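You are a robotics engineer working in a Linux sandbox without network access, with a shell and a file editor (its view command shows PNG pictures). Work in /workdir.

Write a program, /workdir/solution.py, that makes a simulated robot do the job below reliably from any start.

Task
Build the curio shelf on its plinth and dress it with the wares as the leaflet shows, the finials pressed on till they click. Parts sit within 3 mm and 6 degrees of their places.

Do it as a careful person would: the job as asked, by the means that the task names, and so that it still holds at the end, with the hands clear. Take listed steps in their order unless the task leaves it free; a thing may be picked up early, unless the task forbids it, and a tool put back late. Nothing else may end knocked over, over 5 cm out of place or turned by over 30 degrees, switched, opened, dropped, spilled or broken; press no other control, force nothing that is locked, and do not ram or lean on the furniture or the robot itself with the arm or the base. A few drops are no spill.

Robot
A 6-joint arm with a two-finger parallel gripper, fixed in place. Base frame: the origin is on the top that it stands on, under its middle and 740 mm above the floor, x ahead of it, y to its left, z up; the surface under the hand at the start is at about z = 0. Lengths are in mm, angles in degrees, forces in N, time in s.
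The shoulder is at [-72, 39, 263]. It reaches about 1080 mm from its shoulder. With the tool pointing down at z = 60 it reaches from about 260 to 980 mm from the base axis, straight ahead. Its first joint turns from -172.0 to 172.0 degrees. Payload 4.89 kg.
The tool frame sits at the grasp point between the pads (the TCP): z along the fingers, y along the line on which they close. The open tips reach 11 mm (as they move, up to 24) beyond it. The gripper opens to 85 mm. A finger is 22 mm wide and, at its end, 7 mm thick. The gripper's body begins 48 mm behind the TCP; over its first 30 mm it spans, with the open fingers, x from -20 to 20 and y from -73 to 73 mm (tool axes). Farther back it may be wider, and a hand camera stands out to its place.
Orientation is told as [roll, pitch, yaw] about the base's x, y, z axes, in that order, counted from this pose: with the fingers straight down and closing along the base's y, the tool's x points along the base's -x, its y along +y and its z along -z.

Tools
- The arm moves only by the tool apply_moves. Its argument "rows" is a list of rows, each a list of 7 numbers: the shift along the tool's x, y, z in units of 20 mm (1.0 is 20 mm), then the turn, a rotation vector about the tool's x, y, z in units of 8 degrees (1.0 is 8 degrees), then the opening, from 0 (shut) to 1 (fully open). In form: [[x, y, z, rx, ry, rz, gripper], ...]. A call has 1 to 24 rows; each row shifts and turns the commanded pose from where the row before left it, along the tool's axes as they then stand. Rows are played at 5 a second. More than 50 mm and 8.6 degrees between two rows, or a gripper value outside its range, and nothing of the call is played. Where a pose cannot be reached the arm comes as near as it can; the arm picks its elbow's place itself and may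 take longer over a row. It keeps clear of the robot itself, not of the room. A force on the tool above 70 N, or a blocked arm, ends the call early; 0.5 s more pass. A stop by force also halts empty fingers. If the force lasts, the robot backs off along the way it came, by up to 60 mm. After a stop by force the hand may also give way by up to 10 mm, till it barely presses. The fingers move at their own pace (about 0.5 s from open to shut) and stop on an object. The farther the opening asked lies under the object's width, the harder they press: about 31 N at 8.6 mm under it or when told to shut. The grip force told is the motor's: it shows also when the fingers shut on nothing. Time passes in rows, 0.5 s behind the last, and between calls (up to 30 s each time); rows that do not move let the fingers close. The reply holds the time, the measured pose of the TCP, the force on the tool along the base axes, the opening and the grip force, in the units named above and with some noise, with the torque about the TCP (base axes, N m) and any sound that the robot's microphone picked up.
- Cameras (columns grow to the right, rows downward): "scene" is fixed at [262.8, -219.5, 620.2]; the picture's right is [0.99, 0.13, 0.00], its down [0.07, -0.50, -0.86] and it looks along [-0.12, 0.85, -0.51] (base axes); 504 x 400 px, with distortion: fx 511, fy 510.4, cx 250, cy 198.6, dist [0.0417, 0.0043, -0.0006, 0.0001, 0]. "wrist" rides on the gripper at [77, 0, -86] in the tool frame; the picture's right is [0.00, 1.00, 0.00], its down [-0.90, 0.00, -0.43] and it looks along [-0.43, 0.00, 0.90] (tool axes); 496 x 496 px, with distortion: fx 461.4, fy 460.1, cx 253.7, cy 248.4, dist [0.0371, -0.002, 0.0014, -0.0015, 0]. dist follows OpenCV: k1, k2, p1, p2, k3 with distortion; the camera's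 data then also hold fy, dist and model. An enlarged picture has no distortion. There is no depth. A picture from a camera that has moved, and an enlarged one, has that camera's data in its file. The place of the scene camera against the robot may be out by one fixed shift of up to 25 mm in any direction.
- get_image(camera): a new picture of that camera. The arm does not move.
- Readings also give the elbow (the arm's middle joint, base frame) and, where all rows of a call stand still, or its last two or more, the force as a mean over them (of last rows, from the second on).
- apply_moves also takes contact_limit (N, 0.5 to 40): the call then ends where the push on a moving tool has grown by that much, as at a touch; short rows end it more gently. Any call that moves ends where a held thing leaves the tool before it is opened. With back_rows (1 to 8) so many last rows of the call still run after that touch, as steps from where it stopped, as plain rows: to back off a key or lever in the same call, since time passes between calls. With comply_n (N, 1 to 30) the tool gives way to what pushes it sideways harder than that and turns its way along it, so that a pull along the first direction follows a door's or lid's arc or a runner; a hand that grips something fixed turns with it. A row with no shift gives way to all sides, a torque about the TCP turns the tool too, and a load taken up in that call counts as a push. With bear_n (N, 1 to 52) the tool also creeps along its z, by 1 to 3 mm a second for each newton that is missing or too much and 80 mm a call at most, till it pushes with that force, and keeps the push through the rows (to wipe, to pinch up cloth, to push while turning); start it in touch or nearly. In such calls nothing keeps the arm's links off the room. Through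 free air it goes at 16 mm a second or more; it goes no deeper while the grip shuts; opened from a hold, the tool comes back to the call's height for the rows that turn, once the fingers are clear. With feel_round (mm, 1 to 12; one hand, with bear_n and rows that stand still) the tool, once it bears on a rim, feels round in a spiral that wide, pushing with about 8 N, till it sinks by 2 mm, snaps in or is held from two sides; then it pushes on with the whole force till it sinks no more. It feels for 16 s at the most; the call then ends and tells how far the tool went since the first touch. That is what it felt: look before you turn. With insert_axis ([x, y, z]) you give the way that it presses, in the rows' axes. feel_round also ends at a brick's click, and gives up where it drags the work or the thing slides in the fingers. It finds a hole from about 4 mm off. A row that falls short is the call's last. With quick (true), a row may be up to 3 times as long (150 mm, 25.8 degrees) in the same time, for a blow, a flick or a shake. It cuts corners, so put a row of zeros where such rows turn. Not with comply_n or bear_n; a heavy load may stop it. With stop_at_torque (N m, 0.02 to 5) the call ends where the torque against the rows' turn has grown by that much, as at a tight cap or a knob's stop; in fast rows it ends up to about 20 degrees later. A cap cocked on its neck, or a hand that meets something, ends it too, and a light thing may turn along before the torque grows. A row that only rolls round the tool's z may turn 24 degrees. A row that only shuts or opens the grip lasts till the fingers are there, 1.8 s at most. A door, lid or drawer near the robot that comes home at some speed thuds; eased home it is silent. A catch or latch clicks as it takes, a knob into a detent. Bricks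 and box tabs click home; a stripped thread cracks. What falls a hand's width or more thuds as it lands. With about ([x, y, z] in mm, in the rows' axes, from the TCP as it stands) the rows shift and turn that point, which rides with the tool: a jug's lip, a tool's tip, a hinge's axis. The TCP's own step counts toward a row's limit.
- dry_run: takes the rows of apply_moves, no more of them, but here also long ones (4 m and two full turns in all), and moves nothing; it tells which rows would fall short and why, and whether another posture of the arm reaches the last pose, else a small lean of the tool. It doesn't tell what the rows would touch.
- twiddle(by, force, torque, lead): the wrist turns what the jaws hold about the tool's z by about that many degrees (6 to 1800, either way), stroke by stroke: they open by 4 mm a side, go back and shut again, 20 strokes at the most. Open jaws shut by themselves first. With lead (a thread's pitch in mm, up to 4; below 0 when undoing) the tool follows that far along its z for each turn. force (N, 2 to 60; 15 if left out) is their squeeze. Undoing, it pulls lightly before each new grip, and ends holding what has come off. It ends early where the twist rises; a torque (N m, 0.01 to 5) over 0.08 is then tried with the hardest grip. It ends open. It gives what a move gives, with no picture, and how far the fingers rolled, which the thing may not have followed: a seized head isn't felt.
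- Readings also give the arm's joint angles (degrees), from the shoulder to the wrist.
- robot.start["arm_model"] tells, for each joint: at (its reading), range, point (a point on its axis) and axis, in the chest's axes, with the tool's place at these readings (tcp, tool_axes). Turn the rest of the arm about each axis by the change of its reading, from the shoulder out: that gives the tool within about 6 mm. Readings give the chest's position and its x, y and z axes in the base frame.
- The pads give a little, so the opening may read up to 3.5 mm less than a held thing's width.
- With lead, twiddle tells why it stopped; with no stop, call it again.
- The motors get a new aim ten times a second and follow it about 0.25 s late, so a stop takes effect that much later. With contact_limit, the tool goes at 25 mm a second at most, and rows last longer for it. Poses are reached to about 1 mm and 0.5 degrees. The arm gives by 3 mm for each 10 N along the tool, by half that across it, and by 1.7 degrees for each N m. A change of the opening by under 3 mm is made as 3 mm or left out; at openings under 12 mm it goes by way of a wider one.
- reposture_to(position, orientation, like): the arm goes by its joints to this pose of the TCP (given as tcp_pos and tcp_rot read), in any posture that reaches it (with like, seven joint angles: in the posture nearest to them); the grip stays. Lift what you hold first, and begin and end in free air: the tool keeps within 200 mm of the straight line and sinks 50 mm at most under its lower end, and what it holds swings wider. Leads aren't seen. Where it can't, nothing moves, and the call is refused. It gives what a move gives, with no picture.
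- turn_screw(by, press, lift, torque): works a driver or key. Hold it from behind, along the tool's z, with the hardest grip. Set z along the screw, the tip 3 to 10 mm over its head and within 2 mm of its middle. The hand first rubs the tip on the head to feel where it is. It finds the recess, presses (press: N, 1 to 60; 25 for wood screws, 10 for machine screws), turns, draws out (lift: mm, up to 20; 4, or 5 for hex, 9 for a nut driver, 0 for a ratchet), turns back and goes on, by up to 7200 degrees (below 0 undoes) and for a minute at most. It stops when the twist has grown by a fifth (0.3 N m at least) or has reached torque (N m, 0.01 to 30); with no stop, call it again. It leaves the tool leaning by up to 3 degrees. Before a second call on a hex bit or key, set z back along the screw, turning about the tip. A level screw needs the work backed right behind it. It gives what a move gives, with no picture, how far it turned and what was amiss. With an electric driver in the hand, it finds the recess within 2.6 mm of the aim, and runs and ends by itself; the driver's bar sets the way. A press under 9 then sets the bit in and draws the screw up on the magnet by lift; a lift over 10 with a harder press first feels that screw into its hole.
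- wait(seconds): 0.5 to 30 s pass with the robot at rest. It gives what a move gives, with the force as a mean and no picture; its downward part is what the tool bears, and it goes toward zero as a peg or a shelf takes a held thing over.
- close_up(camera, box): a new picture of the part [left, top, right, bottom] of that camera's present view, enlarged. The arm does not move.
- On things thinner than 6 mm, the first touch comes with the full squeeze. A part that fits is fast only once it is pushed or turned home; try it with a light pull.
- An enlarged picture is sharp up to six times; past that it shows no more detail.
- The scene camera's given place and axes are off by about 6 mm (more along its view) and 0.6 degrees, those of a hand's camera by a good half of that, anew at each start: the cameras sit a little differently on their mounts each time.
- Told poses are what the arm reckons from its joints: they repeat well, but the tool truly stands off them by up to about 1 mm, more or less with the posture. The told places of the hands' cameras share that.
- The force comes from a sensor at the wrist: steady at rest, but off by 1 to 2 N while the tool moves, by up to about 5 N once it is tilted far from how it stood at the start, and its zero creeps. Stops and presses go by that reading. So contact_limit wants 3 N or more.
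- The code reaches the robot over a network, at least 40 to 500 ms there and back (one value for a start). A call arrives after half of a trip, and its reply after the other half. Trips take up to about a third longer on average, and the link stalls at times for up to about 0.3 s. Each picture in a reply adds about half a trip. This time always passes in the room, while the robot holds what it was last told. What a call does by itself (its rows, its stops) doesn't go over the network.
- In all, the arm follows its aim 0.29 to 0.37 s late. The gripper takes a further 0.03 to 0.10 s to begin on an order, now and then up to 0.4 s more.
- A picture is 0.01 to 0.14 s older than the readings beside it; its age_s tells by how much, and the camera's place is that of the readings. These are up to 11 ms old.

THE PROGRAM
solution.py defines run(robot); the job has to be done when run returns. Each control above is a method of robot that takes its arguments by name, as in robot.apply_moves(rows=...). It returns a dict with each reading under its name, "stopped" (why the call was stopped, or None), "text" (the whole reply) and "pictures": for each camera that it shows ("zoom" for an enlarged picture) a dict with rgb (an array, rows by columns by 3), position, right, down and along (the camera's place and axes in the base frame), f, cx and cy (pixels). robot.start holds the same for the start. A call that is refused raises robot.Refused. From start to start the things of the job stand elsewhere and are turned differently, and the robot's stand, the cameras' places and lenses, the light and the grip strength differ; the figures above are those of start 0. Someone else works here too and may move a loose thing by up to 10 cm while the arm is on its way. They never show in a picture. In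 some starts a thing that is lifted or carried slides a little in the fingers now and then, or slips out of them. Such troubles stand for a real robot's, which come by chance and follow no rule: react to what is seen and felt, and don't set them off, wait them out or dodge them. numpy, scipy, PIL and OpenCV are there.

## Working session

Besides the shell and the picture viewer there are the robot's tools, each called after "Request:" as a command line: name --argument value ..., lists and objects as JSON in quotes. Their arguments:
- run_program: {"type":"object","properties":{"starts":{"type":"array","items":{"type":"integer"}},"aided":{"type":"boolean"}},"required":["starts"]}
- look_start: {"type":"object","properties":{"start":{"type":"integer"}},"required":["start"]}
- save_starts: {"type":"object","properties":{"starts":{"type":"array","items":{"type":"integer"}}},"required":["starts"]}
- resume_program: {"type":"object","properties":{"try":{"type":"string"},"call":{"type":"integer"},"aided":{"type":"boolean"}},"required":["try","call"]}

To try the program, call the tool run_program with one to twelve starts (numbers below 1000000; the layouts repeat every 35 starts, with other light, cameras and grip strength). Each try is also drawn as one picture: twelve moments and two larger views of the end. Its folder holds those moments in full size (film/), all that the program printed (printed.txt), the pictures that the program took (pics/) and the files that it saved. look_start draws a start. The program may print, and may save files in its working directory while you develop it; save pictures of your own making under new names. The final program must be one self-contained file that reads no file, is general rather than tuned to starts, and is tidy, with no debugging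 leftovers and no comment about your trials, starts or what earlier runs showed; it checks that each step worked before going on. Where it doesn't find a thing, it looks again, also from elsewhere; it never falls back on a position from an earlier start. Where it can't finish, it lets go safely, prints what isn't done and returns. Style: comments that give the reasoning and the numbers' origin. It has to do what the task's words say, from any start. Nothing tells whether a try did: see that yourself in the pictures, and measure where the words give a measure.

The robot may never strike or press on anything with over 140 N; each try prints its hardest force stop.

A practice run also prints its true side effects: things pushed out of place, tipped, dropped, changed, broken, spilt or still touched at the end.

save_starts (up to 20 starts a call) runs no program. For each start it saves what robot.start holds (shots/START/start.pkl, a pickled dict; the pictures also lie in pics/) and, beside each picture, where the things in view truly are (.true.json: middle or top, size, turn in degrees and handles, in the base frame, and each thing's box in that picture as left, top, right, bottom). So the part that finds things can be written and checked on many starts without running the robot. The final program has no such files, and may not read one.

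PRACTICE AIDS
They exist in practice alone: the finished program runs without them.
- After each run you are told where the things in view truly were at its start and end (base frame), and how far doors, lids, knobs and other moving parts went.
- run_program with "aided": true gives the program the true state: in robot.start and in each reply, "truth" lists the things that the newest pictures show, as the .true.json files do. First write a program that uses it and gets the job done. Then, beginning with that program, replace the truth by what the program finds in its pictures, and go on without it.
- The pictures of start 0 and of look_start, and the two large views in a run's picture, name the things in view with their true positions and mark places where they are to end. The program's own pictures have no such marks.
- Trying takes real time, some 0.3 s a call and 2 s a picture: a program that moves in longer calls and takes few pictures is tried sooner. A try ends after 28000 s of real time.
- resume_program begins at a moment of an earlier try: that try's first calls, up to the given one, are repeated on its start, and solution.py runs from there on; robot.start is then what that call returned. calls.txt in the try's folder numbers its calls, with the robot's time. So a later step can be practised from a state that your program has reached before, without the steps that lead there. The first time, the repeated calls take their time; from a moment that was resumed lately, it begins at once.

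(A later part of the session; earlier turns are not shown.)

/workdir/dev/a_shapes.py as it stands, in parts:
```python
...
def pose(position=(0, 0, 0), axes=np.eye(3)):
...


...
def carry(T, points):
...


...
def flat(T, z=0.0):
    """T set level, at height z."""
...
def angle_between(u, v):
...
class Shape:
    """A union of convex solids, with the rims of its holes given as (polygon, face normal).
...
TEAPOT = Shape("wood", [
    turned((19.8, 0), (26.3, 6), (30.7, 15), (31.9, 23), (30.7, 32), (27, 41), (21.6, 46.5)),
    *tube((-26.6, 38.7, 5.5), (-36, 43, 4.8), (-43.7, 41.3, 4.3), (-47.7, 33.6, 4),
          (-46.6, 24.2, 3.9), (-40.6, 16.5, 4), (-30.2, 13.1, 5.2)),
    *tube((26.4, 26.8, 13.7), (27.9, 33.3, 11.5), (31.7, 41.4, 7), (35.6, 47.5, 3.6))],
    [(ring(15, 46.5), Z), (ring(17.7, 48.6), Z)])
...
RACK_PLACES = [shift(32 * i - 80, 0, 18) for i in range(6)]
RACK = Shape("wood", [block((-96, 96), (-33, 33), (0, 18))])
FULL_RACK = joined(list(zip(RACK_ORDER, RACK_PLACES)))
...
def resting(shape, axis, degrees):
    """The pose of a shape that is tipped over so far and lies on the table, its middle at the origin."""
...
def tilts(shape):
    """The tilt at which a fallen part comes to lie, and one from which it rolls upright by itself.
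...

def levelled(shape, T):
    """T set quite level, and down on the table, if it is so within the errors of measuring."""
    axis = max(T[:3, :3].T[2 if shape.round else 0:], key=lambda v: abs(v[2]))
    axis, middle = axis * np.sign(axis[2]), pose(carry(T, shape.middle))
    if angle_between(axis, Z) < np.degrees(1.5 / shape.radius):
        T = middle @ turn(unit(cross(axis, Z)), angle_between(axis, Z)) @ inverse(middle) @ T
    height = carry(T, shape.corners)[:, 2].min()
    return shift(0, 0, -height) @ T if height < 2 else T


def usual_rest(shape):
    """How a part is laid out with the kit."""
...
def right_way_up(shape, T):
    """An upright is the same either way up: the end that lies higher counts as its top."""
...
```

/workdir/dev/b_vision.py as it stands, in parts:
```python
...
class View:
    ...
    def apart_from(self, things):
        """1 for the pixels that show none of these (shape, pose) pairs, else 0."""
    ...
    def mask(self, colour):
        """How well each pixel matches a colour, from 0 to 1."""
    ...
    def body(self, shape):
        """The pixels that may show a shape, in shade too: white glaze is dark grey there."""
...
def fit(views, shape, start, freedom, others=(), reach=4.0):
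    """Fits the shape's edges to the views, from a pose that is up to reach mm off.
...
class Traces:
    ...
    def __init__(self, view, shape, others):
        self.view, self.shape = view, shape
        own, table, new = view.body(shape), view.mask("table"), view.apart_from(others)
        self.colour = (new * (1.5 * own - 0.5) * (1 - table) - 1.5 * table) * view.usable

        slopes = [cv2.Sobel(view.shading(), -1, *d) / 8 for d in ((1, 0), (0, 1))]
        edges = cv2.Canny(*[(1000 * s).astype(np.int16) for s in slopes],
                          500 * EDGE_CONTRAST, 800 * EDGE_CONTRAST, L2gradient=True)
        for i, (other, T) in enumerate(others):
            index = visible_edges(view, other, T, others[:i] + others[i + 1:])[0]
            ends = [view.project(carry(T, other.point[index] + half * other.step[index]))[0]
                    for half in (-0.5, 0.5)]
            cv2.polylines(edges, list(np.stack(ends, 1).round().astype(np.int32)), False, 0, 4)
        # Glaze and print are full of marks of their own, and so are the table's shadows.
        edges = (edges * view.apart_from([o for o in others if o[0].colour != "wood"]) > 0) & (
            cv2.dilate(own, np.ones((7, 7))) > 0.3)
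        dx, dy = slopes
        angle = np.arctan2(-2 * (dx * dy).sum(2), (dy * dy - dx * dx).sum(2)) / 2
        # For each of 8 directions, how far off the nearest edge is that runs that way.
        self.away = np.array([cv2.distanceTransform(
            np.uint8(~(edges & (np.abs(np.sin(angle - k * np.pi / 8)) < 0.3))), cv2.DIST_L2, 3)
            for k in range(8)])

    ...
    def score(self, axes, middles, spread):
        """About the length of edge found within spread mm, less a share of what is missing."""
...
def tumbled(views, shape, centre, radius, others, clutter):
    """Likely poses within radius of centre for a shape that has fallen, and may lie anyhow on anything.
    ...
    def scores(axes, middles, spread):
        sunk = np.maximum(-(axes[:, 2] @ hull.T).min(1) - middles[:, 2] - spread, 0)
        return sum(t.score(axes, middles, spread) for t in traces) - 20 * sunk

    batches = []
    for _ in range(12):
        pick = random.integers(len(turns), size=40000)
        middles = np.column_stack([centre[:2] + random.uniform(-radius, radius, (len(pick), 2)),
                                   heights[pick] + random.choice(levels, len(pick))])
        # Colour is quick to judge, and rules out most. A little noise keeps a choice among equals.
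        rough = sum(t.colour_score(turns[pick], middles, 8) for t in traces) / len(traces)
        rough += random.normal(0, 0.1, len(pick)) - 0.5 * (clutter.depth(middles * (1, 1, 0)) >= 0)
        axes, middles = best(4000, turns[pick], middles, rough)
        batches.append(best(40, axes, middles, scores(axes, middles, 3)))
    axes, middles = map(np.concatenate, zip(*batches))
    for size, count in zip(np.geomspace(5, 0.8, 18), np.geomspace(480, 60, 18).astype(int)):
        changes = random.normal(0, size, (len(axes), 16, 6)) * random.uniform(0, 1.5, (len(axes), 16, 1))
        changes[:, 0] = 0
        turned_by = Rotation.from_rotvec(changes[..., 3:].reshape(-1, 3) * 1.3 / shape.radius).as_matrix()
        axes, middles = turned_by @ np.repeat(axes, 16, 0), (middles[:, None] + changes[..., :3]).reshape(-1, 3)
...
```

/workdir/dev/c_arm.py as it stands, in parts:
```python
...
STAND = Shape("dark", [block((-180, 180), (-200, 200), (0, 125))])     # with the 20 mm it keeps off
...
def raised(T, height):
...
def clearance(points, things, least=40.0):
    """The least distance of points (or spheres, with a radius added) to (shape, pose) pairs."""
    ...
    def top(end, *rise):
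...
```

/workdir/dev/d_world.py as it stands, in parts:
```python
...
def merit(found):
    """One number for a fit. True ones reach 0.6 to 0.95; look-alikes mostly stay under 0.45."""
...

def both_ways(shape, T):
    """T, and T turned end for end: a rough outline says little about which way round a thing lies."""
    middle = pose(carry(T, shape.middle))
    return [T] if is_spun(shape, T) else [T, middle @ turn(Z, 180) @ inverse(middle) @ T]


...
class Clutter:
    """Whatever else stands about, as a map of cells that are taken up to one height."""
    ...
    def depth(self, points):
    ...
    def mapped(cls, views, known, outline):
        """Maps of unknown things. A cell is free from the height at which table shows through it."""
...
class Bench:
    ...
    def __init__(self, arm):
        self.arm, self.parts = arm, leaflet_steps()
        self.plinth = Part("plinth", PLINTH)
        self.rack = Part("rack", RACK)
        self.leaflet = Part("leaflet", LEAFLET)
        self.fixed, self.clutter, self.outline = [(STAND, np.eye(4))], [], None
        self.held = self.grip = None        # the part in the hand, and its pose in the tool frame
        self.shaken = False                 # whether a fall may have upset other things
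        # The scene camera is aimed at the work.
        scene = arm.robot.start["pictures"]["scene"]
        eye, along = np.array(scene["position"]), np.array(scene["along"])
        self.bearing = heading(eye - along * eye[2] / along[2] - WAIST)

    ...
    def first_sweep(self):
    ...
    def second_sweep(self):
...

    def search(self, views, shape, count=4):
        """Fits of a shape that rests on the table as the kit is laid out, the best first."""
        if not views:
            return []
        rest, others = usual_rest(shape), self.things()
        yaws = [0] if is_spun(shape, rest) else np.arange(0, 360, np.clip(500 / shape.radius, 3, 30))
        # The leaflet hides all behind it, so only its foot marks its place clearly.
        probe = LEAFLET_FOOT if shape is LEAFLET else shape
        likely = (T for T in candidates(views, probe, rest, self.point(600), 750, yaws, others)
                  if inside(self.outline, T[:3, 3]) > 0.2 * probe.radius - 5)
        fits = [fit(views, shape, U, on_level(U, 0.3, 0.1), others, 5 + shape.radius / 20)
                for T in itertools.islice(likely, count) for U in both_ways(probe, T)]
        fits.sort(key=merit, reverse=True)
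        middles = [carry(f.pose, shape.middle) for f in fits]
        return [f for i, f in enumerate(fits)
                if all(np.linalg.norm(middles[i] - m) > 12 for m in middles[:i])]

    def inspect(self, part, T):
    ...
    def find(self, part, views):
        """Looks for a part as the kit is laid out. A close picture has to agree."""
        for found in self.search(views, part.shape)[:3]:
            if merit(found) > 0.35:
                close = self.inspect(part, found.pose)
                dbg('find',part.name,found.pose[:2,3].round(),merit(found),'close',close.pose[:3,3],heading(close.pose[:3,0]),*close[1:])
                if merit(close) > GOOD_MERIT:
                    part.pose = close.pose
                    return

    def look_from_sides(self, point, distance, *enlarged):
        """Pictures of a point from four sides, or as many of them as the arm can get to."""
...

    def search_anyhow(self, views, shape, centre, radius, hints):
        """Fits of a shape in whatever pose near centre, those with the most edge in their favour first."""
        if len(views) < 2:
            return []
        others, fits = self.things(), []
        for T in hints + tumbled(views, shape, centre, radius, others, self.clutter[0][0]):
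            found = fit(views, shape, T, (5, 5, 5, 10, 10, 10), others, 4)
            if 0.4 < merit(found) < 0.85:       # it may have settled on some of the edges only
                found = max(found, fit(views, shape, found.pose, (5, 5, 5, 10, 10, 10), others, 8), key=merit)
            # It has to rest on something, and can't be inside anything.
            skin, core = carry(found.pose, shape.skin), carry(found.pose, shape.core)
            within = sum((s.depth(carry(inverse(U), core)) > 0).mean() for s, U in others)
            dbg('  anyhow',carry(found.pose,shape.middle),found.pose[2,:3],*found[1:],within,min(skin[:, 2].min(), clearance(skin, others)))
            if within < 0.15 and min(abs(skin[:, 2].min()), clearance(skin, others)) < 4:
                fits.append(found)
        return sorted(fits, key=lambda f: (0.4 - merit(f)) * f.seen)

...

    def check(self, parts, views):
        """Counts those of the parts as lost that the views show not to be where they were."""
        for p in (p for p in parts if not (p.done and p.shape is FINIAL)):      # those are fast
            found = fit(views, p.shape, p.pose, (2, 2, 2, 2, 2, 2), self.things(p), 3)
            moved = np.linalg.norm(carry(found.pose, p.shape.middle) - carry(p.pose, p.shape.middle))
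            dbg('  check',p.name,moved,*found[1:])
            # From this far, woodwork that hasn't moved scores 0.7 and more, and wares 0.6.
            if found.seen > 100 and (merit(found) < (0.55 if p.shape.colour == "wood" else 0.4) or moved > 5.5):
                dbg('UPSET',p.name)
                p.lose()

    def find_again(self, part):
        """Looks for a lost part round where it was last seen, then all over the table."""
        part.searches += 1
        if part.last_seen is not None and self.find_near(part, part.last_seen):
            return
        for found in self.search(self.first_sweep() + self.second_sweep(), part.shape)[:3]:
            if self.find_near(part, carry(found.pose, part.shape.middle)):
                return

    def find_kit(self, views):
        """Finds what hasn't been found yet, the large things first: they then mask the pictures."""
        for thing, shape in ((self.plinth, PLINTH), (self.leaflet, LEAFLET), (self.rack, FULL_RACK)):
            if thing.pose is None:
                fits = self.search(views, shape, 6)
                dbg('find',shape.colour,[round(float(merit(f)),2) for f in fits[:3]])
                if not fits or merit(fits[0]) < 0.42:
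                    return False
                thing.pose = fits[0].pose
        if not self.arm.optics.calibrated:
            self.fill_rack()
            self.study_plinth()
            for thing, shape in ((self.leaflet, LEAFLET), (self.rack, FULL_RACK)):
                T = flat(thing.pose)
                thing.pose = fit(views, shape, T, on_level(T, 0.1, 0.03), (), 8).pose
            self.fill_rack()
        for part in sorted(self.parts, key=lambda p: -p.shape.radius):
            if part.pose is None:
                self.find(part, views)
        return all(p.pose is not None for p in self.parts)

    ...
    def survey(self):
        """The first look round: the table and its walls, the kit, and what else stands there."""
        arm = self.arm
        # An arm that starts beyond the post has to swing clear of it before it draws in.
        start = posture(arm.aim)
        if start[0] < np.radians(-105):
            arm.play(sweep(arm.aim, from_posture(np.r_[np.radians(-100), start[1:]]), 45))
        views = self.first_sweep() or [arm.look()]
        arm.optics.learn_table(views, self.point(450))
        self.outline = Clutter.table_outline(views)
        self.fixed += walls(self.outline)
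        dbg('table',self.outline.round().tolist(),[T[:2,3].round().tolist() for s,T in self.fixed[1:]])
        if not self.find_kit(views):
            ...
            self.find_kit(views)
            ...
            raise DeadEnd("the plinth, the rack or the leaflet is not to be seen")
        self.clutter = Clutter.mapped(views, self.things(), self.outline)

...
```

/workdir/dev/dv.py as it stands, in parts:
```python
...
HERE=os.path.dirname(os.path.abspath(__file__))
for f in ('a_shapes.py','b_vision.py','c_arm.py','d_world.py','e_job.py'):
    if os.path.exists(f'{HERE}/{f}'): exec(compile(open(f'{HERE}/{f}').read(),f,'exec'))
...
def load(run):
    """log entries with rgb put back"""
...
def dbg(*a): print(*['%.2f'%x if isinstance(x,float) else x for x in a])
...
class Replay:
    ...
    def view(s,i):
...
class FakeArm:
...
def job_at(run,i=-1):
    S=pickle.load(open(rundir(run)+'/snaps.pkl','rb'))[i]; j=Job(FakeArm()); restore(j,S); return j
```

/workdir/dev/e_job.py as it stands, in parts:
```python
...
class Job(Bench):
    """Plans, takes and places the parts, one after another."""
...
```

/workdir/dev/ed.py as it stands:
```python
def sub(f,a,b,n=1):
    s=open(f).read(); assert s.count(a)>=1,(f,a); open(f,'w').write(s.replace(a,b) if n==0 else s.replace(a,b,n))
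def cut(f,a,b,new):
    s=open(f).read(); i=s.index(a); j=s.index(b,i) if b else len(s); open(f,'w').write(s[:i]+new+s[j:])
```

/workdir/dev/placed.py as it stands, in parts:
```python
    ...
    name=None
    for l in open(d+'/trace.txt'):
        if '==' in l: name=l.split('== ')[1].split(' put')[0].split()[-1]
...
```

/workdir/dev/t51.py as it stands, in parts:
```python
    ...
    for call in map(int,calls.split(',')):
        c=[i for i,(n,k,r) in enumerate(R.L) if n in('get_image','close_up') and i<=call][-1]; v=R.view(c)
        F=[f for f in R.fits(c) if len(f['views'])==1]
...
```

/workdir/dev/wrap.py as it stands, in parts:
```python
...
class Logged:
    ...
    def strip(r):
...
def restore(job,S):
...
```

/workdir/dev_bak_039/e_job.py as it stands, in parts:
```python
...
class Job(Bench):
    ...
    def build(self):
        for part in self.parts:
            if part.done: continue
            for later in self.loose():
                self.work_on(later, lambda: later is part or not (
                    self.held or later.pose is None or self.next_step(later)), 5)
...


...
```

View /workdir/v/a.png

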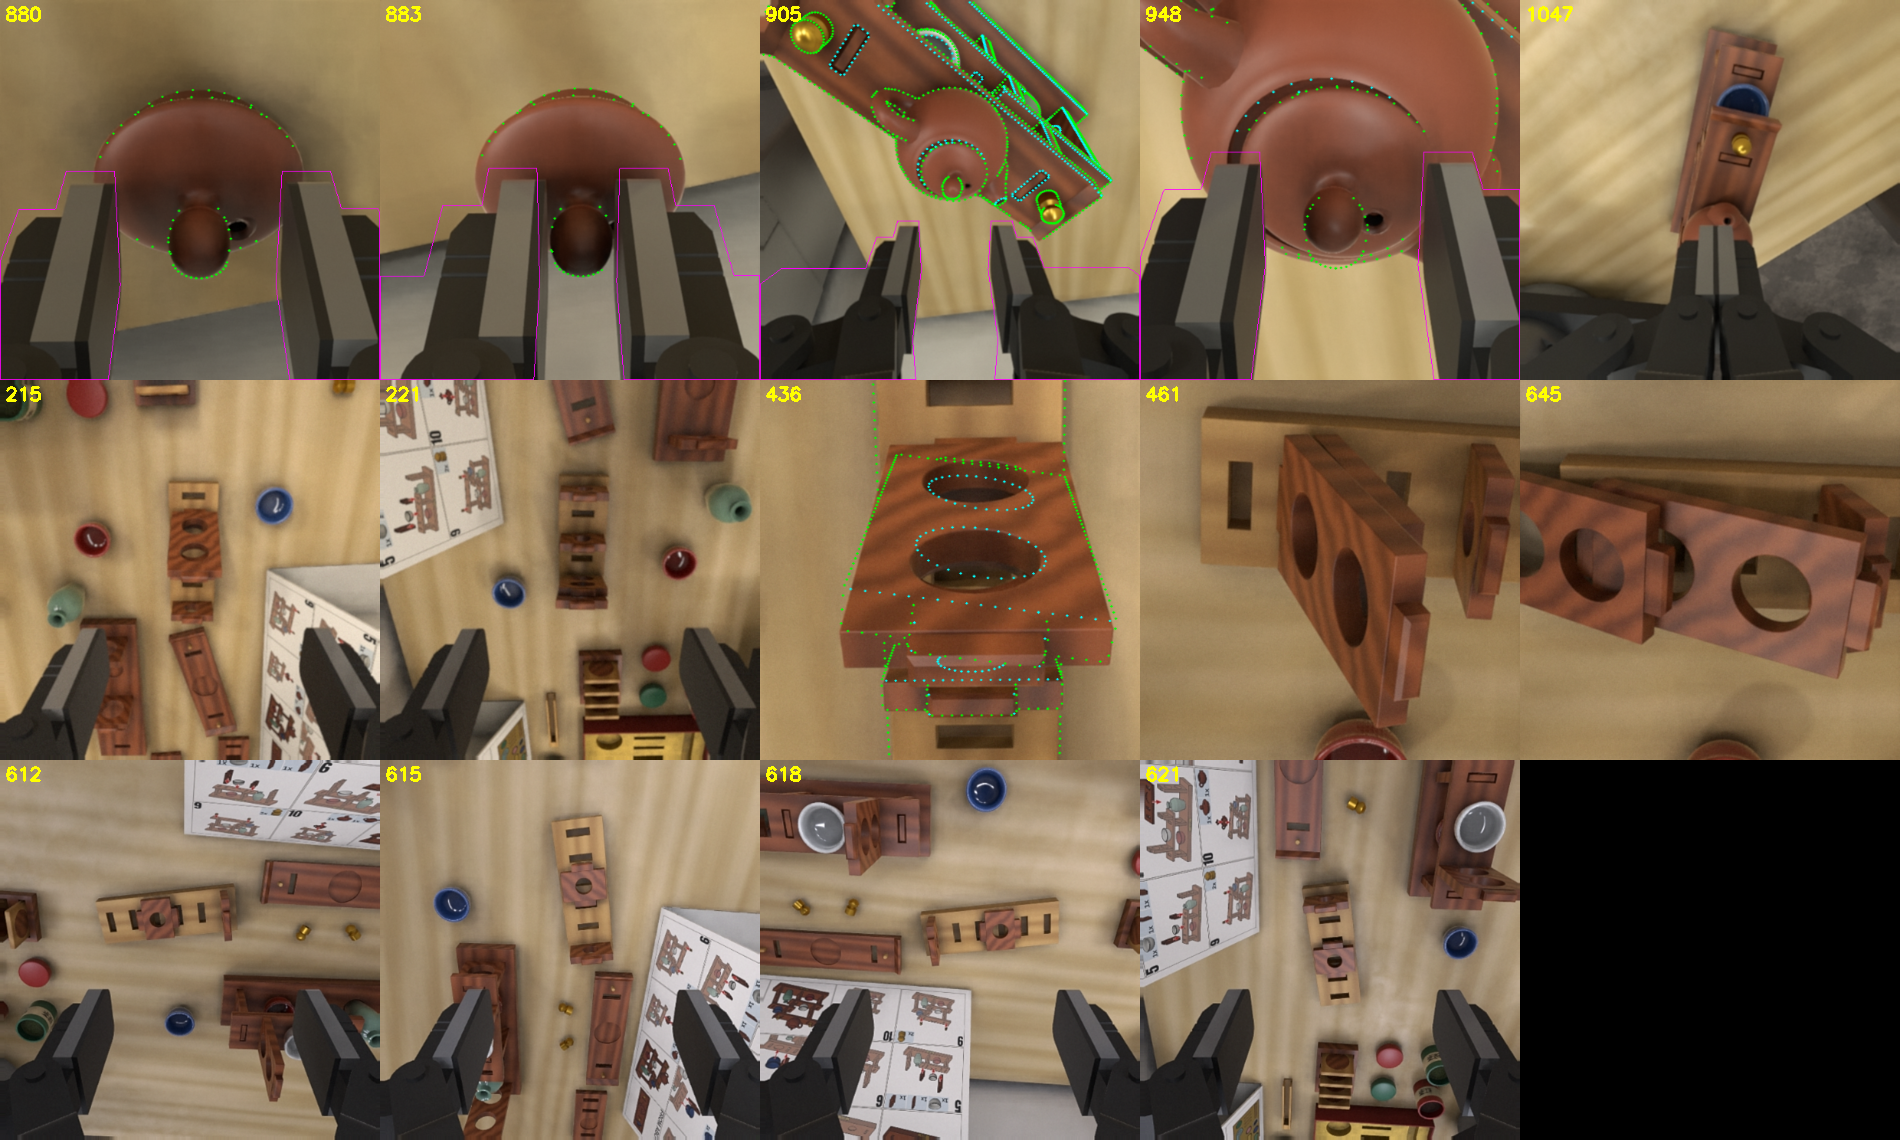

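```bash
cd /workdir/dev; cat > p5.py <<'EOF'
from ed import *
sub('a_shapes.py','RACK = Shape("wood",','RACK = Shape("pine",')
sub('b_vision.py','''        own, table, new = view.body(shape), view.mask("table"), view.apart_from(others)
        self.colour = (new * (1.5 * own - 0.5) * (1 - table) - 1.5 * table) * view.usable
''','''        own, table = view.body(shape), view.mask("table")
        # On a known thing of the same colour, or on the leaflet's pictures, the colour says little.
        new = view.apart_from([o for o in others if o[0].colour in (shape.colour, "print")])
        self.colour = ((0.9 + 0.6 * new) * own - 0.5 - table) * view.usable
''')
sub('b_vision.py','''[o for o in others if o[0].colour != "wood"]''','''[o for o in others if o[0].colour not in ("wood", "pine")]''')
sub('b_vision.py','- 0.5 * (clutter.depth(middles * (1, 1, 0)) >= 0)','- (clutter.depth(middles * (1, 1, 0)) >= 0)')
sub('b_vision.py','''        return sum(t.score(axes, middles, spread) for t in traces) - 20 * sunk
''','''        return sum(t.score(axes, middles, spread) for t in traces) * (clutter.depth(middles) < 0) - 20 * sunk
''')
sub('a_shapes.py','''def levelled(shape, T):''','''def is_steady(shape, T):
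    """Whether a part can stay in pose T on a bare level top."""
    if shape.round:
        return min(abs(angle_between(T[2, :3], Z) - tilt) for tilt in (0, tilts(shape)[0])) < 15
    return shape is TEAPOT or np.abs(T[2, :3]).max() > 0.98


def levelled(shape, T):''')
cut('d_world.py','    def search_anyhow(','    def check(','''    def can_rest(self, shape, T):
        """Whether a part can be at pose T: not inside anything, and steady on the table or borne by something."""
        skin, core, things = carry(T, shape.skin), carry(T, shape.core), self.things()
        within = sum((s.depth(carry(inverse(U), core)) > 0).mean() for s, U in things)
        # Things of the same size and colour may stand about; they were there before.
        if within > 0.15 or (self.clutter[0][0].depth(core) >= 0).mean() > 0.6:
            return False
        return clearance(skin, things + self.clutter) < 4 or abs(skin[:, 2].min()) < 4 and is_steady(shape, T)

    def search_anyhow(self, views, shape, centre, radius, hints):
        """Fits of a shape in whatever pose near centre, the best first; hints are poses to be tried too."""
        if len(views) < 2:
            return []
        others, freedom, fits = self.things(), (5, 5, 5, 10, 10, 10), []
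        for T in hints + tumbled(views, shape, centre, radius, others, self.clutter[0][0]):
            found = fit(views, shape, T, freedom, others, 4)
            if 0.4 < merit(found) < 0.85:       # it may have settled on some of the edges only
                found = max(found, fit(views, shape, found.pose, freedom, others, 8), key=merit)
            dbg('  anyhow',carry(found.pose,shape.middle),found.pose[2,:3],*found[1:],self.can_rest(shape,found.pose))
            if self.can_rest(shape, found.pose):
                fits.append(found)
        # A pose that is mostly hidden may fit well by chance.
        return distinct(shape, sorted(fits, key=lambda f: (0.4 - merit(f)) * np.sqrt(f.seen)))

    def find_near(self, part, spot):
        """Looks for a part that may lie anyhow round a spot: from all sides, from afar and then close up."""
        shape, fits = part.shape, []
        # What falls near its place, or near the rack, may well have dropped in.
        hints = [raised(T, height) for T in (self.plinth.pose @ part.place, part.stand) for height in (0, 8)
                 if T is not None and np.hypot(*(T[:3, 3] - spot)[:2]) < 60]
        views = self.look_from_sides(spot * (1, 1, 0.4), 420)
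        dbg('near',part.name,spot,len(views))
        for guess in self.search_anyhow(views, shape, spot, 170, hints)[:3]:
            middle = carry(guess.pose, shape.middle)
            if merit(guess) > 0.35 and all(merit(f) < 0.8 for f in fits):
                close = self.look_from_sides(middle, 230 + shape.radius, shape, guess.pose)
                dbg('close',part.name,middle,len(close))
                standing = pose(middle - shape.middle, flat(guess.pose)[:3, :3])
                fits += self.search_anyhow(close, shape, middle, 20, [
                    *both_ways(shape, guess.pose), *[standing] * shape.round, *hints])[:1]
        found = max(fits, key=merit, default=None)
        if found is None or merit(found) < 0.58:
            return False
        part.pose = right_way_up(shape, levelled(shape, found.pose))
        dbg('FOUND',part.name,carry(part.pose,shape.middle),part.pose[2,:3],merit(found))
        if self.shaken:
            self.shaken = False
            self.check([p for p in self.parts if p.pose is not None and p is not part
                        and np.hypot(*(p.pose[:3, 3] - spot)[:2]) < 250], views)
        return True

''')
sub('d_world.py','''        fits.sort(key=merit, reverse=True)
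        middles = [carry(f.pose, shape.middle) for f in fits]
        return [f for i, f in enumerate(fits)
                if all(np.linalg.norm(middles[i] - m) > 12 for m in middles[:i])]
''','''        return distinct(shape, sorted(fits, key=merit, reverse=True))
''')
sub('d_world.py','''def both_ways(''','''def distinct(shape, fits):
    """The fits, without those that lie in the same place as an earlier one."""
    middles = [carry(f.pose, shape.middle) for f in fits]
    return [f for i, f in enumerate(fits) if all(np.linalg.norm(middles[i] - m) > 12 for m in middles[:i])]


def both_ways(''')
sub('d_world.py','''    def search(self, views, shape, count=4):
        """Fits of a shape that rests on the table as the kit is laid out, the best first."""
        if not views:
            return []
        rest, others = usual_rest(shape), self.things()
''','''    def search(self, views, shape, rest, count=4):
        """Fits of a shape that rests on the table as in the pose rest, the best first."""
        if not views:
            return []
        others = self.things()
''')
sub('d_world.py','self.search(views, part.shape)[:3]','self.search(views, part.shape, usual_rest(part.shape))[:3]')
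sub('d_world.py','self.search(views, shape, 6)','self.search(views, shape, np.eye(4), 6)')
sub('d_world.py','''        for found in self.search(self.first_sweep() + self.second_sweep(), part.shape)[:3]:
            if self.find_near(part, carry(found.pose, part.shape.middle)):
                return
''','''        shape, views = part.shape, self.first_sweep() + self.second_sweep()
        fits = [found for tilt in (0, tilts(shape)[0]) for found in self.search(views, shape, resting(shape, Y, tilt), 8)
                if merit(found) > 0.3 and self.can_rest(shape, found.pose)]
        for found in distinct(shape, sorted(fits, key=merit, reverse=True))[:3]:
            if self.find_near(part, carry(found.pose, shape.middle)):
                return
''')
sub('d_world.py','''        self.fixed, self.clutter, self.outline = [(STAND, np.eye(4))], [], None
''','''        self.fixed, self.outline = [(STAND, np.eye(4))], None
        self.clutter = [(Clutter(np.zeros((Clutter.CELLS,) * 2, bool), 0), np.eye(4))]
''')
sub('d_world.py','''        self.clutter = Clutter.mapped(''','''        for part in self.parts:
            if part.pose is None:
                self.find_again(part)
        self.clutter = Clutter.mapped(''')
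EOF
python3 p5.py; cat > t48.py <<'EOF'
from dv import *
import re
_d=dbg
if os.environ.get('Q'): dbg=lambda *a:None
# t48.py run:call ... : repeat the far search offline
for a in sys.argv[1:]:
    run,call=a.split(':'); call=int(call); R=Replay(run); SS=pickle.load(open(R.d+'/snaps.pkl','rb'))
    S=[S for S in SS if S['call']<=call][-1]; j=Job(FakeArm()); restore(j,S)
    line=[l for l in open(R.d+'/trace.txt') if l.startswith('[%d] near'%call) or l.startswith('[%d] close'%call)][0]; near='near' in line
    name=line[line.index(' ',line.index(']')+2)+1:line.index('[',3)].strip(); spot=np.array(line[line.index('[',3)+1:line.rindex(']')].split(),float)
    p=[p for p in j.parts if p.name==name][0]; p.pose=None; j.held=None
    V=[R.view(i) for i,(n,k,r) in enumerate(R.L) if n in('get_image','close_up') and i<=call and i>call-20][-4:]
    hints=[raised(T, height) for T in (j.plinth.pose @ p.place, p.stand) for height in (0, 8) if T is not None and np.hypot(*(T[:3, 3] - spot)[:2]) < 60]
    if not near and p.shape.round: hints+=[pose(spot-p.shape.middle)]
    t=time.time(); F=j.search_anyhow(V,p.shape,spot,170 if near else 20,hints); print(a,name,spot,'%.1fs'%(time.time()-t),*['%s %s %.2f |'%(carry(f.pose,p.shape.middle).round(),f.pose[2,:3].round(1),merit(f)) for f in F[:3]])
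EOF
export OMP_NUM_THREADS=1; grep -h "near\|close" ../runs/043_start17/trace.txt | tail -2;  grep -h "near\|close " ../runs/043_start18/trace.txt | tail -2; grep -h "near\|close " ../runs/043_start22/trace.txt | sed -n 14,22p; Q=1 python3 t48.py 043_start35:621 043_start17:210 043_start18:668 043_start18:680 043_start22:221 043_start22:233 043_start22:245 043_start21:918 043_start21:1047 2>&1 | cut -c1-250
```

```text
[210] near red cup [ 170.03 -326.18  143.61] 4
[222] close red cup [ 269.14 -156.09   18.47] 4
[668] near left finial [ 238.98 -656.33   56.25] 4
[680] close left finial [ 238.41 -655.73   11.72] 4
[221] near tallest upright [ 392.9  -349.13  226.8 ] 4
[233] close tallest upright [ 388.34 -322.6    76.93] 4
[245] close tallest upright [ 391.53 -328.51   75.37] 4
[257] near tall upright [ 388.74 -304.77   63.  ] 4
[269] close tall upright [ 354.24 -121.99    6.97] 4
[281] close tall upright [ 389.41 -304.98   71.94] 4
[348] near tall upright [386.18  12.6   45.02] 4
[360] close tall upright [ 354.12 -114.52    7.62] 4
[372] close tall upright [ 357.27 -114.54    6.47] 4
  anyhow [ -7.05 530.33  36.65] [-0.01  0.04  1.  ] 0.30 0.57150805 1021.32 True
  anyhow [ -6.53 535.73  48.22] [-0.07  0.01  1.  ] 0.28 0.39014855 1100.09 True
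  anyhow [-25.95 509.    22.17] [1.   0.01 0.03] 0.70 0.9638288 1564.49 True
  anyhow [-25.96 509.    22.19] [ 1.   -0.01 -0.02] 0.70 0.9554162 1570.69 True
  anyhow [-25.05 509.64  20.97] [0.99 0.03 0.15] 0.66 0.95775187 1488.30 True
  anyhow [-25.3  509.9   21.25] [-0.95  0.14  0.27] 0.59 0.94784427 1475.56 False
  anyhow [-27.55 510.88  20.62] [0.93 0.25 0.27] 0.50 0.9463138 1333.94 False
  anyhow [-24.64 510.25  23.99] [-0.99 -0.06  0.09] 0.47 0.9498028 1659.62 True
  anyhow [-25.07 510.68  20.61] [ 0.98  0.2  -0.08] 0.49 0.93868834 1546.89 False
  anyhow [-24.41 510.86  20.95] [-0.82  0.55  0.16] 0.48 0.9324157 1221.94 False
  anyhow [-22.4  509.6   24.48] [-0.89 -0.04  0.45] 0.47 0.9371559 1493.54 True
  anyhow [-17.18 520.68  34.31] [0.02 0.02 1.  ] 0.39 0.95355767 1006.65 True
043_start35:621 lower short upright [ 16.33 547.03 243.13] 6.9s [-26. 509.  22.] [ 1. -0. -0.] 0.70 | [-17. 521.  34.] [0. 0. 1.] 0.39 | [ -7. 530.  37.] [-0.  0.  1.] 0.23 |
  anyhow [ 269.92 -156.25   21.29] [-0.12 -0.16 -0.98] 0.82 0.9789923 675.50 False
  anyhow [ 268.92 -159.63   31.17] [-0.71  0.7   0.01] 0.29 0.90393007 822.42 True
  anyhow [ 268.51 -157.44   19.15] [ 0.17 -0.36 -0.92] 0.84 0.9633173 644.07 False
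  anyhow [ 267.79 -157.17   34.65] [-0.45  0.89  0.08] 0.31 0.86587393 923.96 True
  anyhow [ 270.34 -157.13   20.99] [-0.12 -0.21 -0.97] 0.84 0.9780363 654.42 False
  anyhow [ 270.52 -156.97   34.04] [-0.72  0.66  0.22] 0.31 0.8359803 984.42 True
  anyhow [ 272.18 -163.81   32.  ] [ 0.18 -0.97 -0.16] 0.31 0.86393446 725.89 True
  anyhow [ 275.09 -160.97   28.28] [ 0.21 -0.63 -0.75] 0.35 0.8833596 563.88 False
  anyhow [  87.67 -271.25   11.93] [-0.5   0.41  0.76] 0.55 0.4834832 1141.20 False
  anyhow [  92.08 -273.86   10.81] [-0.6   0.15  0.78] 0.57 0.4701729 1116.45 False
043_start17:210 red cup [ 170.03 -326.18  143.61] 5.7s [ 272. -164.   32.] [ 0.2 -1.  -0.2] 0.31 |
  anyhow [ 238.42 -655.72   11.7 ] [-0.01  0.01  1.  ] 0.92 0.99960446 320.23 True
  anyhow [ 239.37 -656.11    5.32] [ 0.86 -0.4   0.31] 0.43 0.87348527 326.93 False
  anyhow [ 360.76 -486.46  118.06] [-0.45 -0.66  0.61] 0.87 0.5234986 25.67 False
  anyhow [ 374.08 -487.1    97.29] [ 0.21  0.79 -0.57] 0.39 0.49126214 68.39 False
  anyhow [ 283.97 -577.15  214.13] [-0.45 -0.17  0.88] 0.10 0.5127598 83.44 False
  anyhow [ 364.18 -486.87  112.21] [ 0.17  0.58 -0.79] 0.63 0.4350056 45.78 False
  anyhow [ 364.59 -485.06  110.28] [0.59 0.69 0.42] 0.71 0.48883733 32.38 False
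  anyhow [ 371.74 -478.39  102.39] [-0.97  0.21  0.12] 0.37 0.6276216 31.47 False
  anyhow [ 285.06 -576.31  213.57] [-0.53  0.16 -0.83] 0.15 0.4790265 118.97 False
  anyhow [ 370.64 -483.52  105.31] [ 0.32  0.8  -0.52] 0.26 0.47386244 61.30 False
043_start18:668 left finial [ 238.98 -656.33   56.25] 5.2s [ 238. -656.   12.] [-0.  0.  1.] 0.92 |
  anyhow [ 238.98 -655.65   11.88] [ 0.01 -0.    1.  ] 0.99 0.965358 320.14 True
  anyhow [ 239.   -655.67    6.83] [-0. -0. -1.] 0.84 0.9871046 472.74 False
  anyhow [ 239.   -655.67    6.83] [ 0. -0. -1.] 0.83 0.98150116 473.43 False
  anyhow [ 242.74 -656.98    8.89] [-0.21  0.4  -0.89] 0.54 0.8825832 447.10 False
043_start18:680 left finial [ 238.41 -655.73   11.72] 4.7s [ 239. -656.   12.] [ 0. -0.  1.] 0.99 |
  anyhow [ 388.7  -321.63   74.54] [0.15 0.03 0.99] 0.57 0.95890486 1576.78 True
  anyhow [ 389.97 -326.72   85.  ] [0.11 0.   0.99] 0.41 0.95486385 1534.62 True
  anyhow [ 388.28 -325.87   82.94] [-0.13 -0.03  0.99] 0.46 0.9442346 1778.55 True
  anyhow [ 387.45 -326.38   85.39] [0.11 0.08 0.99] 0.43 0.95639163 1567.85 True
  anyhow [ 391.5  -328.44   75.05] [ 0.02 -0.03  1.  ] 0.52 0.86701864 1411.14 True
  anyhow [ 391.22 -321.14   75.45] [ 0.16 -0.02  0.99] 0.57 0.96720546 1600.04 True
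  anyhow [ 391.51 -330.66   83.04] [ 0.06 -0.03  1.  ] 0.38 0.89088416 1337.52 True
  anyhow [ 394.74 -325.11   84.92] [ 0.15 -0.12  0.98] 0.38 0.9599259 1912.29 True
  anyhow [ 391.71 -320.98   63.11] [ 0.16 -0.03  0.99] 0.50 0.9430825 1454.47 True
  anyhow [ 275.77 -515.17   70.4 ] [-0.11 -0.09  0.99] 0.27 0.9982794 1137.32 True
043_start22:221 tallest upright [ 392.9  -349.13  226.8 ] 6.5s [ 389. -322.   75.] [0.1 0.  1. ] 0.57 | [ 276. -515.   70.] [-0.1 -0.1  1. ] 0.27 |
  anyhow [ 393.   -271.12   74.46] [ 0.03 -0.04  1.  ] 0.12 0.1943137 1093.71 True
  anyhow [ 390.79 -274.33   78.81] [-0.02 -0.01  1.  ] 0.10 0.22693671 1226.18 True
  anyhow [ 390.34 -312.37   79.79] [0.32 0.   0.95] 0.89 0.9938701 1572.57 False
  anyhow [ 390.53 -312.37   79.61] [-0.32  0.    0.95] 0.88 0.99163336 1571.86 False
  anyhow [ 390.37 -312.73   79.31] [-0.31  0.    0.95] 0.83 0.9896749 1539.62 False
  anyhow [ 389.77 -319.21   77.81] [-0.2  -0.    0.98] 0.55 0.98213863 1431.35 True
  anyhow [ 392.69 -330.03   79.96] [0.08 0.11 0.99] 0.20 0.8425691 1616.70 True
  anyhow [ 388.09 -329.8    79.71] [0.03 0.03 1.  ] 0.36 0.8720708 1550.80 True
  anyhow [ 387.29 -331.68   62.35] [0.02 0.03 1.  ] 0.38 0.79988897 1082.85 True
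  anyhow [ 391.47 -319.31   78.47] [-0.2   0.02  0.98] 0.51 0.9845098 1458.65 True
  anyhow [ 388.38 -320.47   77.68] [-0.19 -0.03  0.98] 0.50 0.97624207 1449.40 True
  anyhow [ 390.59 -317.16   78.34] [ 0.23 -0.01  0.97] 0.58 0.99142754 1427.41 False
043_start22:233 tallest upright [ 388.34 -322.6    76.93] 5.7s [ 390. -319.   78.] [-0.2 -0.   1. ] 0.55 | [ 387. -332.   62.] [0. 0. 1.] 0.38 | [ 393. -271.   74.] [ 0. -0.  1.] 0.03 |
  anyhow [ 391.6  -271.82   72.95] [ 0.01 -0.02  1.  ] 0.11 0.17686132 908.61 True
  anyhow [ 391.59 -275.13   79.16] [-0.03 -0.02  1.  ] 0.12 0.24178445 1083.85 True
  anyhow [ 390.33 -312.28   79.53] [-0.32 -0.    0.95] 0.88 0.9884017 1440.13 False
  anyhow [ 390.38 -312.59   79.33] [-0.31  0.    0.95] 0.87 0.98749864 1432.30 False
  anyhow [ 388.43 -320.18   77.37] [-0.18 -0.03  0.98] 0.52 0.9764214 1476.57 True
  anyhow [ 390.07 -320.18   78.02] [-0.18 -0.    0.98] 0.51 0.97969294 1457.06 True
  anyhow [ 389.81 -317.54   78.3 ] [-0.22 -0.01  0.97] 0.53 0.98636496 1419.24 False
  anyhow [ 391.23 -317.99   77.75] [-0.22  0.02  0.97] 0.53 0.98579973 1443.85 False
  anyhow [ 388.07 -322.83   78.22] [0.14 0.03 0.99] 0.47 0.94383013 1673.27 True
043_start22:245 tallest upright [ 391.53 -328.51   75.37] 5.8s [ 388. -320.   77.] [-0.2 -0.   1. ] 0.52 | [ 392. -272.   73.] [ 0. -0.  1.] 0.03 |
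  anyhow [ 374.89 -248.91  246.37] [0.01 0.   1.  ] 0.60 1.0 501.53 False
  anyhow [ 372.98 -249.36  245.54] [0.07 0.04 1.  ] 0.61 1.0 501.54 False
  anyhow [ 372.18 -252.93  223.15] [ 0.04  0.14 -0.99] 0.39 1.0 256.05 False
  anyhow [ 370.61 -238.57  219.95] [ 0.3   0.36 -0.88] 0.66 1.0 117.78 False
  anyhow [ 369.66 -245.48  225.5 ] [-0.03  0.33 -0.94] 0.57 1.0 417.94 False
  anyhow [ 371.58 -248.25  235.08] [-0.16 -0.3   0.94] 0.58 1.0 166.21 False
  anyhow [ 373.01 -251.22  225.7 ] [ 0.36  0.38 -0.85] 0.33 1.0 440.84 False
  anyhow [ 372.09 -251.35  228.69] [-0.14 -0.33 -0.94] 0.49 1.0 632.42 False
  anyhow [ 353.89 -243.53  213.97] [-0.76  0.31 -0.57] 0.00 0.00 0.00 False
  anyhow [ 351.   -242.4   206.21] [-0.29  0.78 -0.55] 1.00 1.0 10.88 False
  anyhow [ 358.99 -242.51  217.89] [-0.49  0.46 -0.74] 0.63 1.0 134.99 False
  anyhow [ 368.15 -243.08  222.54] [ 0.09 -0.22 -0.97] 0.69 1.0 191.17 False
043_start21:918 lid [ 375.26 -249.    244.94] 6.7s
  anyhow [ 374.05 -249.16  243.29] [-0.    0.01  1.  ] 0.00 0.00 0.00 False
  anyhow [ 374.05 -249.16  251.29] [-0.    0.01  1.  ] 0.00 0.00 0.00 True
  anyhow [ 430.52 -262.    200.37] [-0.14 -0.51 -0.85] 0.34 0.99627984 565.63 True
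  anyhow [ 317.99 -240.71  208.93] [-0.55 -0.81 -0.22] 0.28 0.9937072 413.55 True
  anyhow [ 432.87 -256.96  195.06] [-0.78 -0.14 -0.61] 0.33 0.99702924 487.41 True
  anyhow [ 429.31 -256.51  198.42] [-0.16 -0.9  -0.4 ] 0.33 0.99842334 452.44 True
  anyhow [ 311.41 -234.9   210.86] [-0.8   0.04 -0.6 ] 0.26 0.9988676 461.01 True
  anyhow [ 440.71 -263.63  207.83] [-0.76 -0.04 -0.65] 0.27 0.9972757 504.97 True
  anyhow [ 425.56 -255.08  194.05] [-0.88  0.11 -0.46] 0.32 0.99717075 403.01 False
  anyhow [ 321.1  -236.74  204.22] [ 0.62  0.23 -0.75] 0.35 0.9941354 533.52 True
  anyhow [ 270.28 -241.06  163.97] [ 0.94  0.19 -0.3 ] 0.37 1.0 96.45 True
  anyhow [ 303.35 -220.24  159.3 ] [ 0.09 -0.96 -0.25] 0.64 1.0 141.19 False
043_start21:1047 lid [ 375.91 -246.22  256.65] 5.3s [ 374. -249.  251.] [-0.  0.  1.] 0.00 | [ 270. -241.  164.] [ 0.9  0.2 -0.3] 0.37 | [ 321. -237.  204.] [ 0.6  0.2 -0.8] 0.35 |
```

```bash
cd /workdir/dev; wc -l *.py | tail -80 | head -100; cat build.sh
```

```text
     9 m3.py
    27 m4.py
    14 mont.py
    14 moved.py
    17 multi.py
    14 ok.py
     9 ov.py
    19 ov2.py
    10 ov3.py
    58 p1.py
    53 p2.py
   108 p3.py
   118 p4.py
   118 p5.py
    11 placed.py
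     7 refit.py
     4 resume.py
    54 shapefit.py
    17 slides.py
    14 t1.py
    32 t10.py
     9 t11.py
    18 t12.py
     4 t13.py
    26 t14.py
    12 t15.py
    23 t16.py
     6 t2.py
     6 t20.py
    22 t21.py
    24 t22.py
    11 t23.py
    14 t24.py
    22 t25.py
     4 t26.py
    13 t27.py
    27 t28.py
    18 t29.py
    15 t3.py
    14 t30.py
    21 t31.py
     8 t32.py
    24 t33.py
     9 t34.py
    12 t35.py
    19 t36.py
    10 t37.py
     7 t38.py
     6 t39.py
    14 t4.py
    10 t40.py
     8 t41.py
    17 t42.py
    21 t43.py
     9 t44.py
     9 t45.py
     8 t46.py
    19 t47.py
    15 t48.py
    13 t49.py
    10 t5.py
     4 t50.py
    12 t51.py
    14 t6.py
     8 t7.py
    17 t8.py
    18 t9.py
    23 top.py
    34 util.py
    60 wrap.py
    15 x1.py
    20 x2.py
    16 x3.py
    16 x4.py
    17 x5.py
    11 x6.py
    19 x7.py
    37 x8.py
    22 xdrop.py
  4347 total
#!/bin/bash
# build.sh file... : dev build with the logging wrapper
cd /workdir/dev; cat a_shapes.py b_vision.py c_arm.py "$@" wrap.py > ../solution.py; python3 -m py_compile ../solution.py
```

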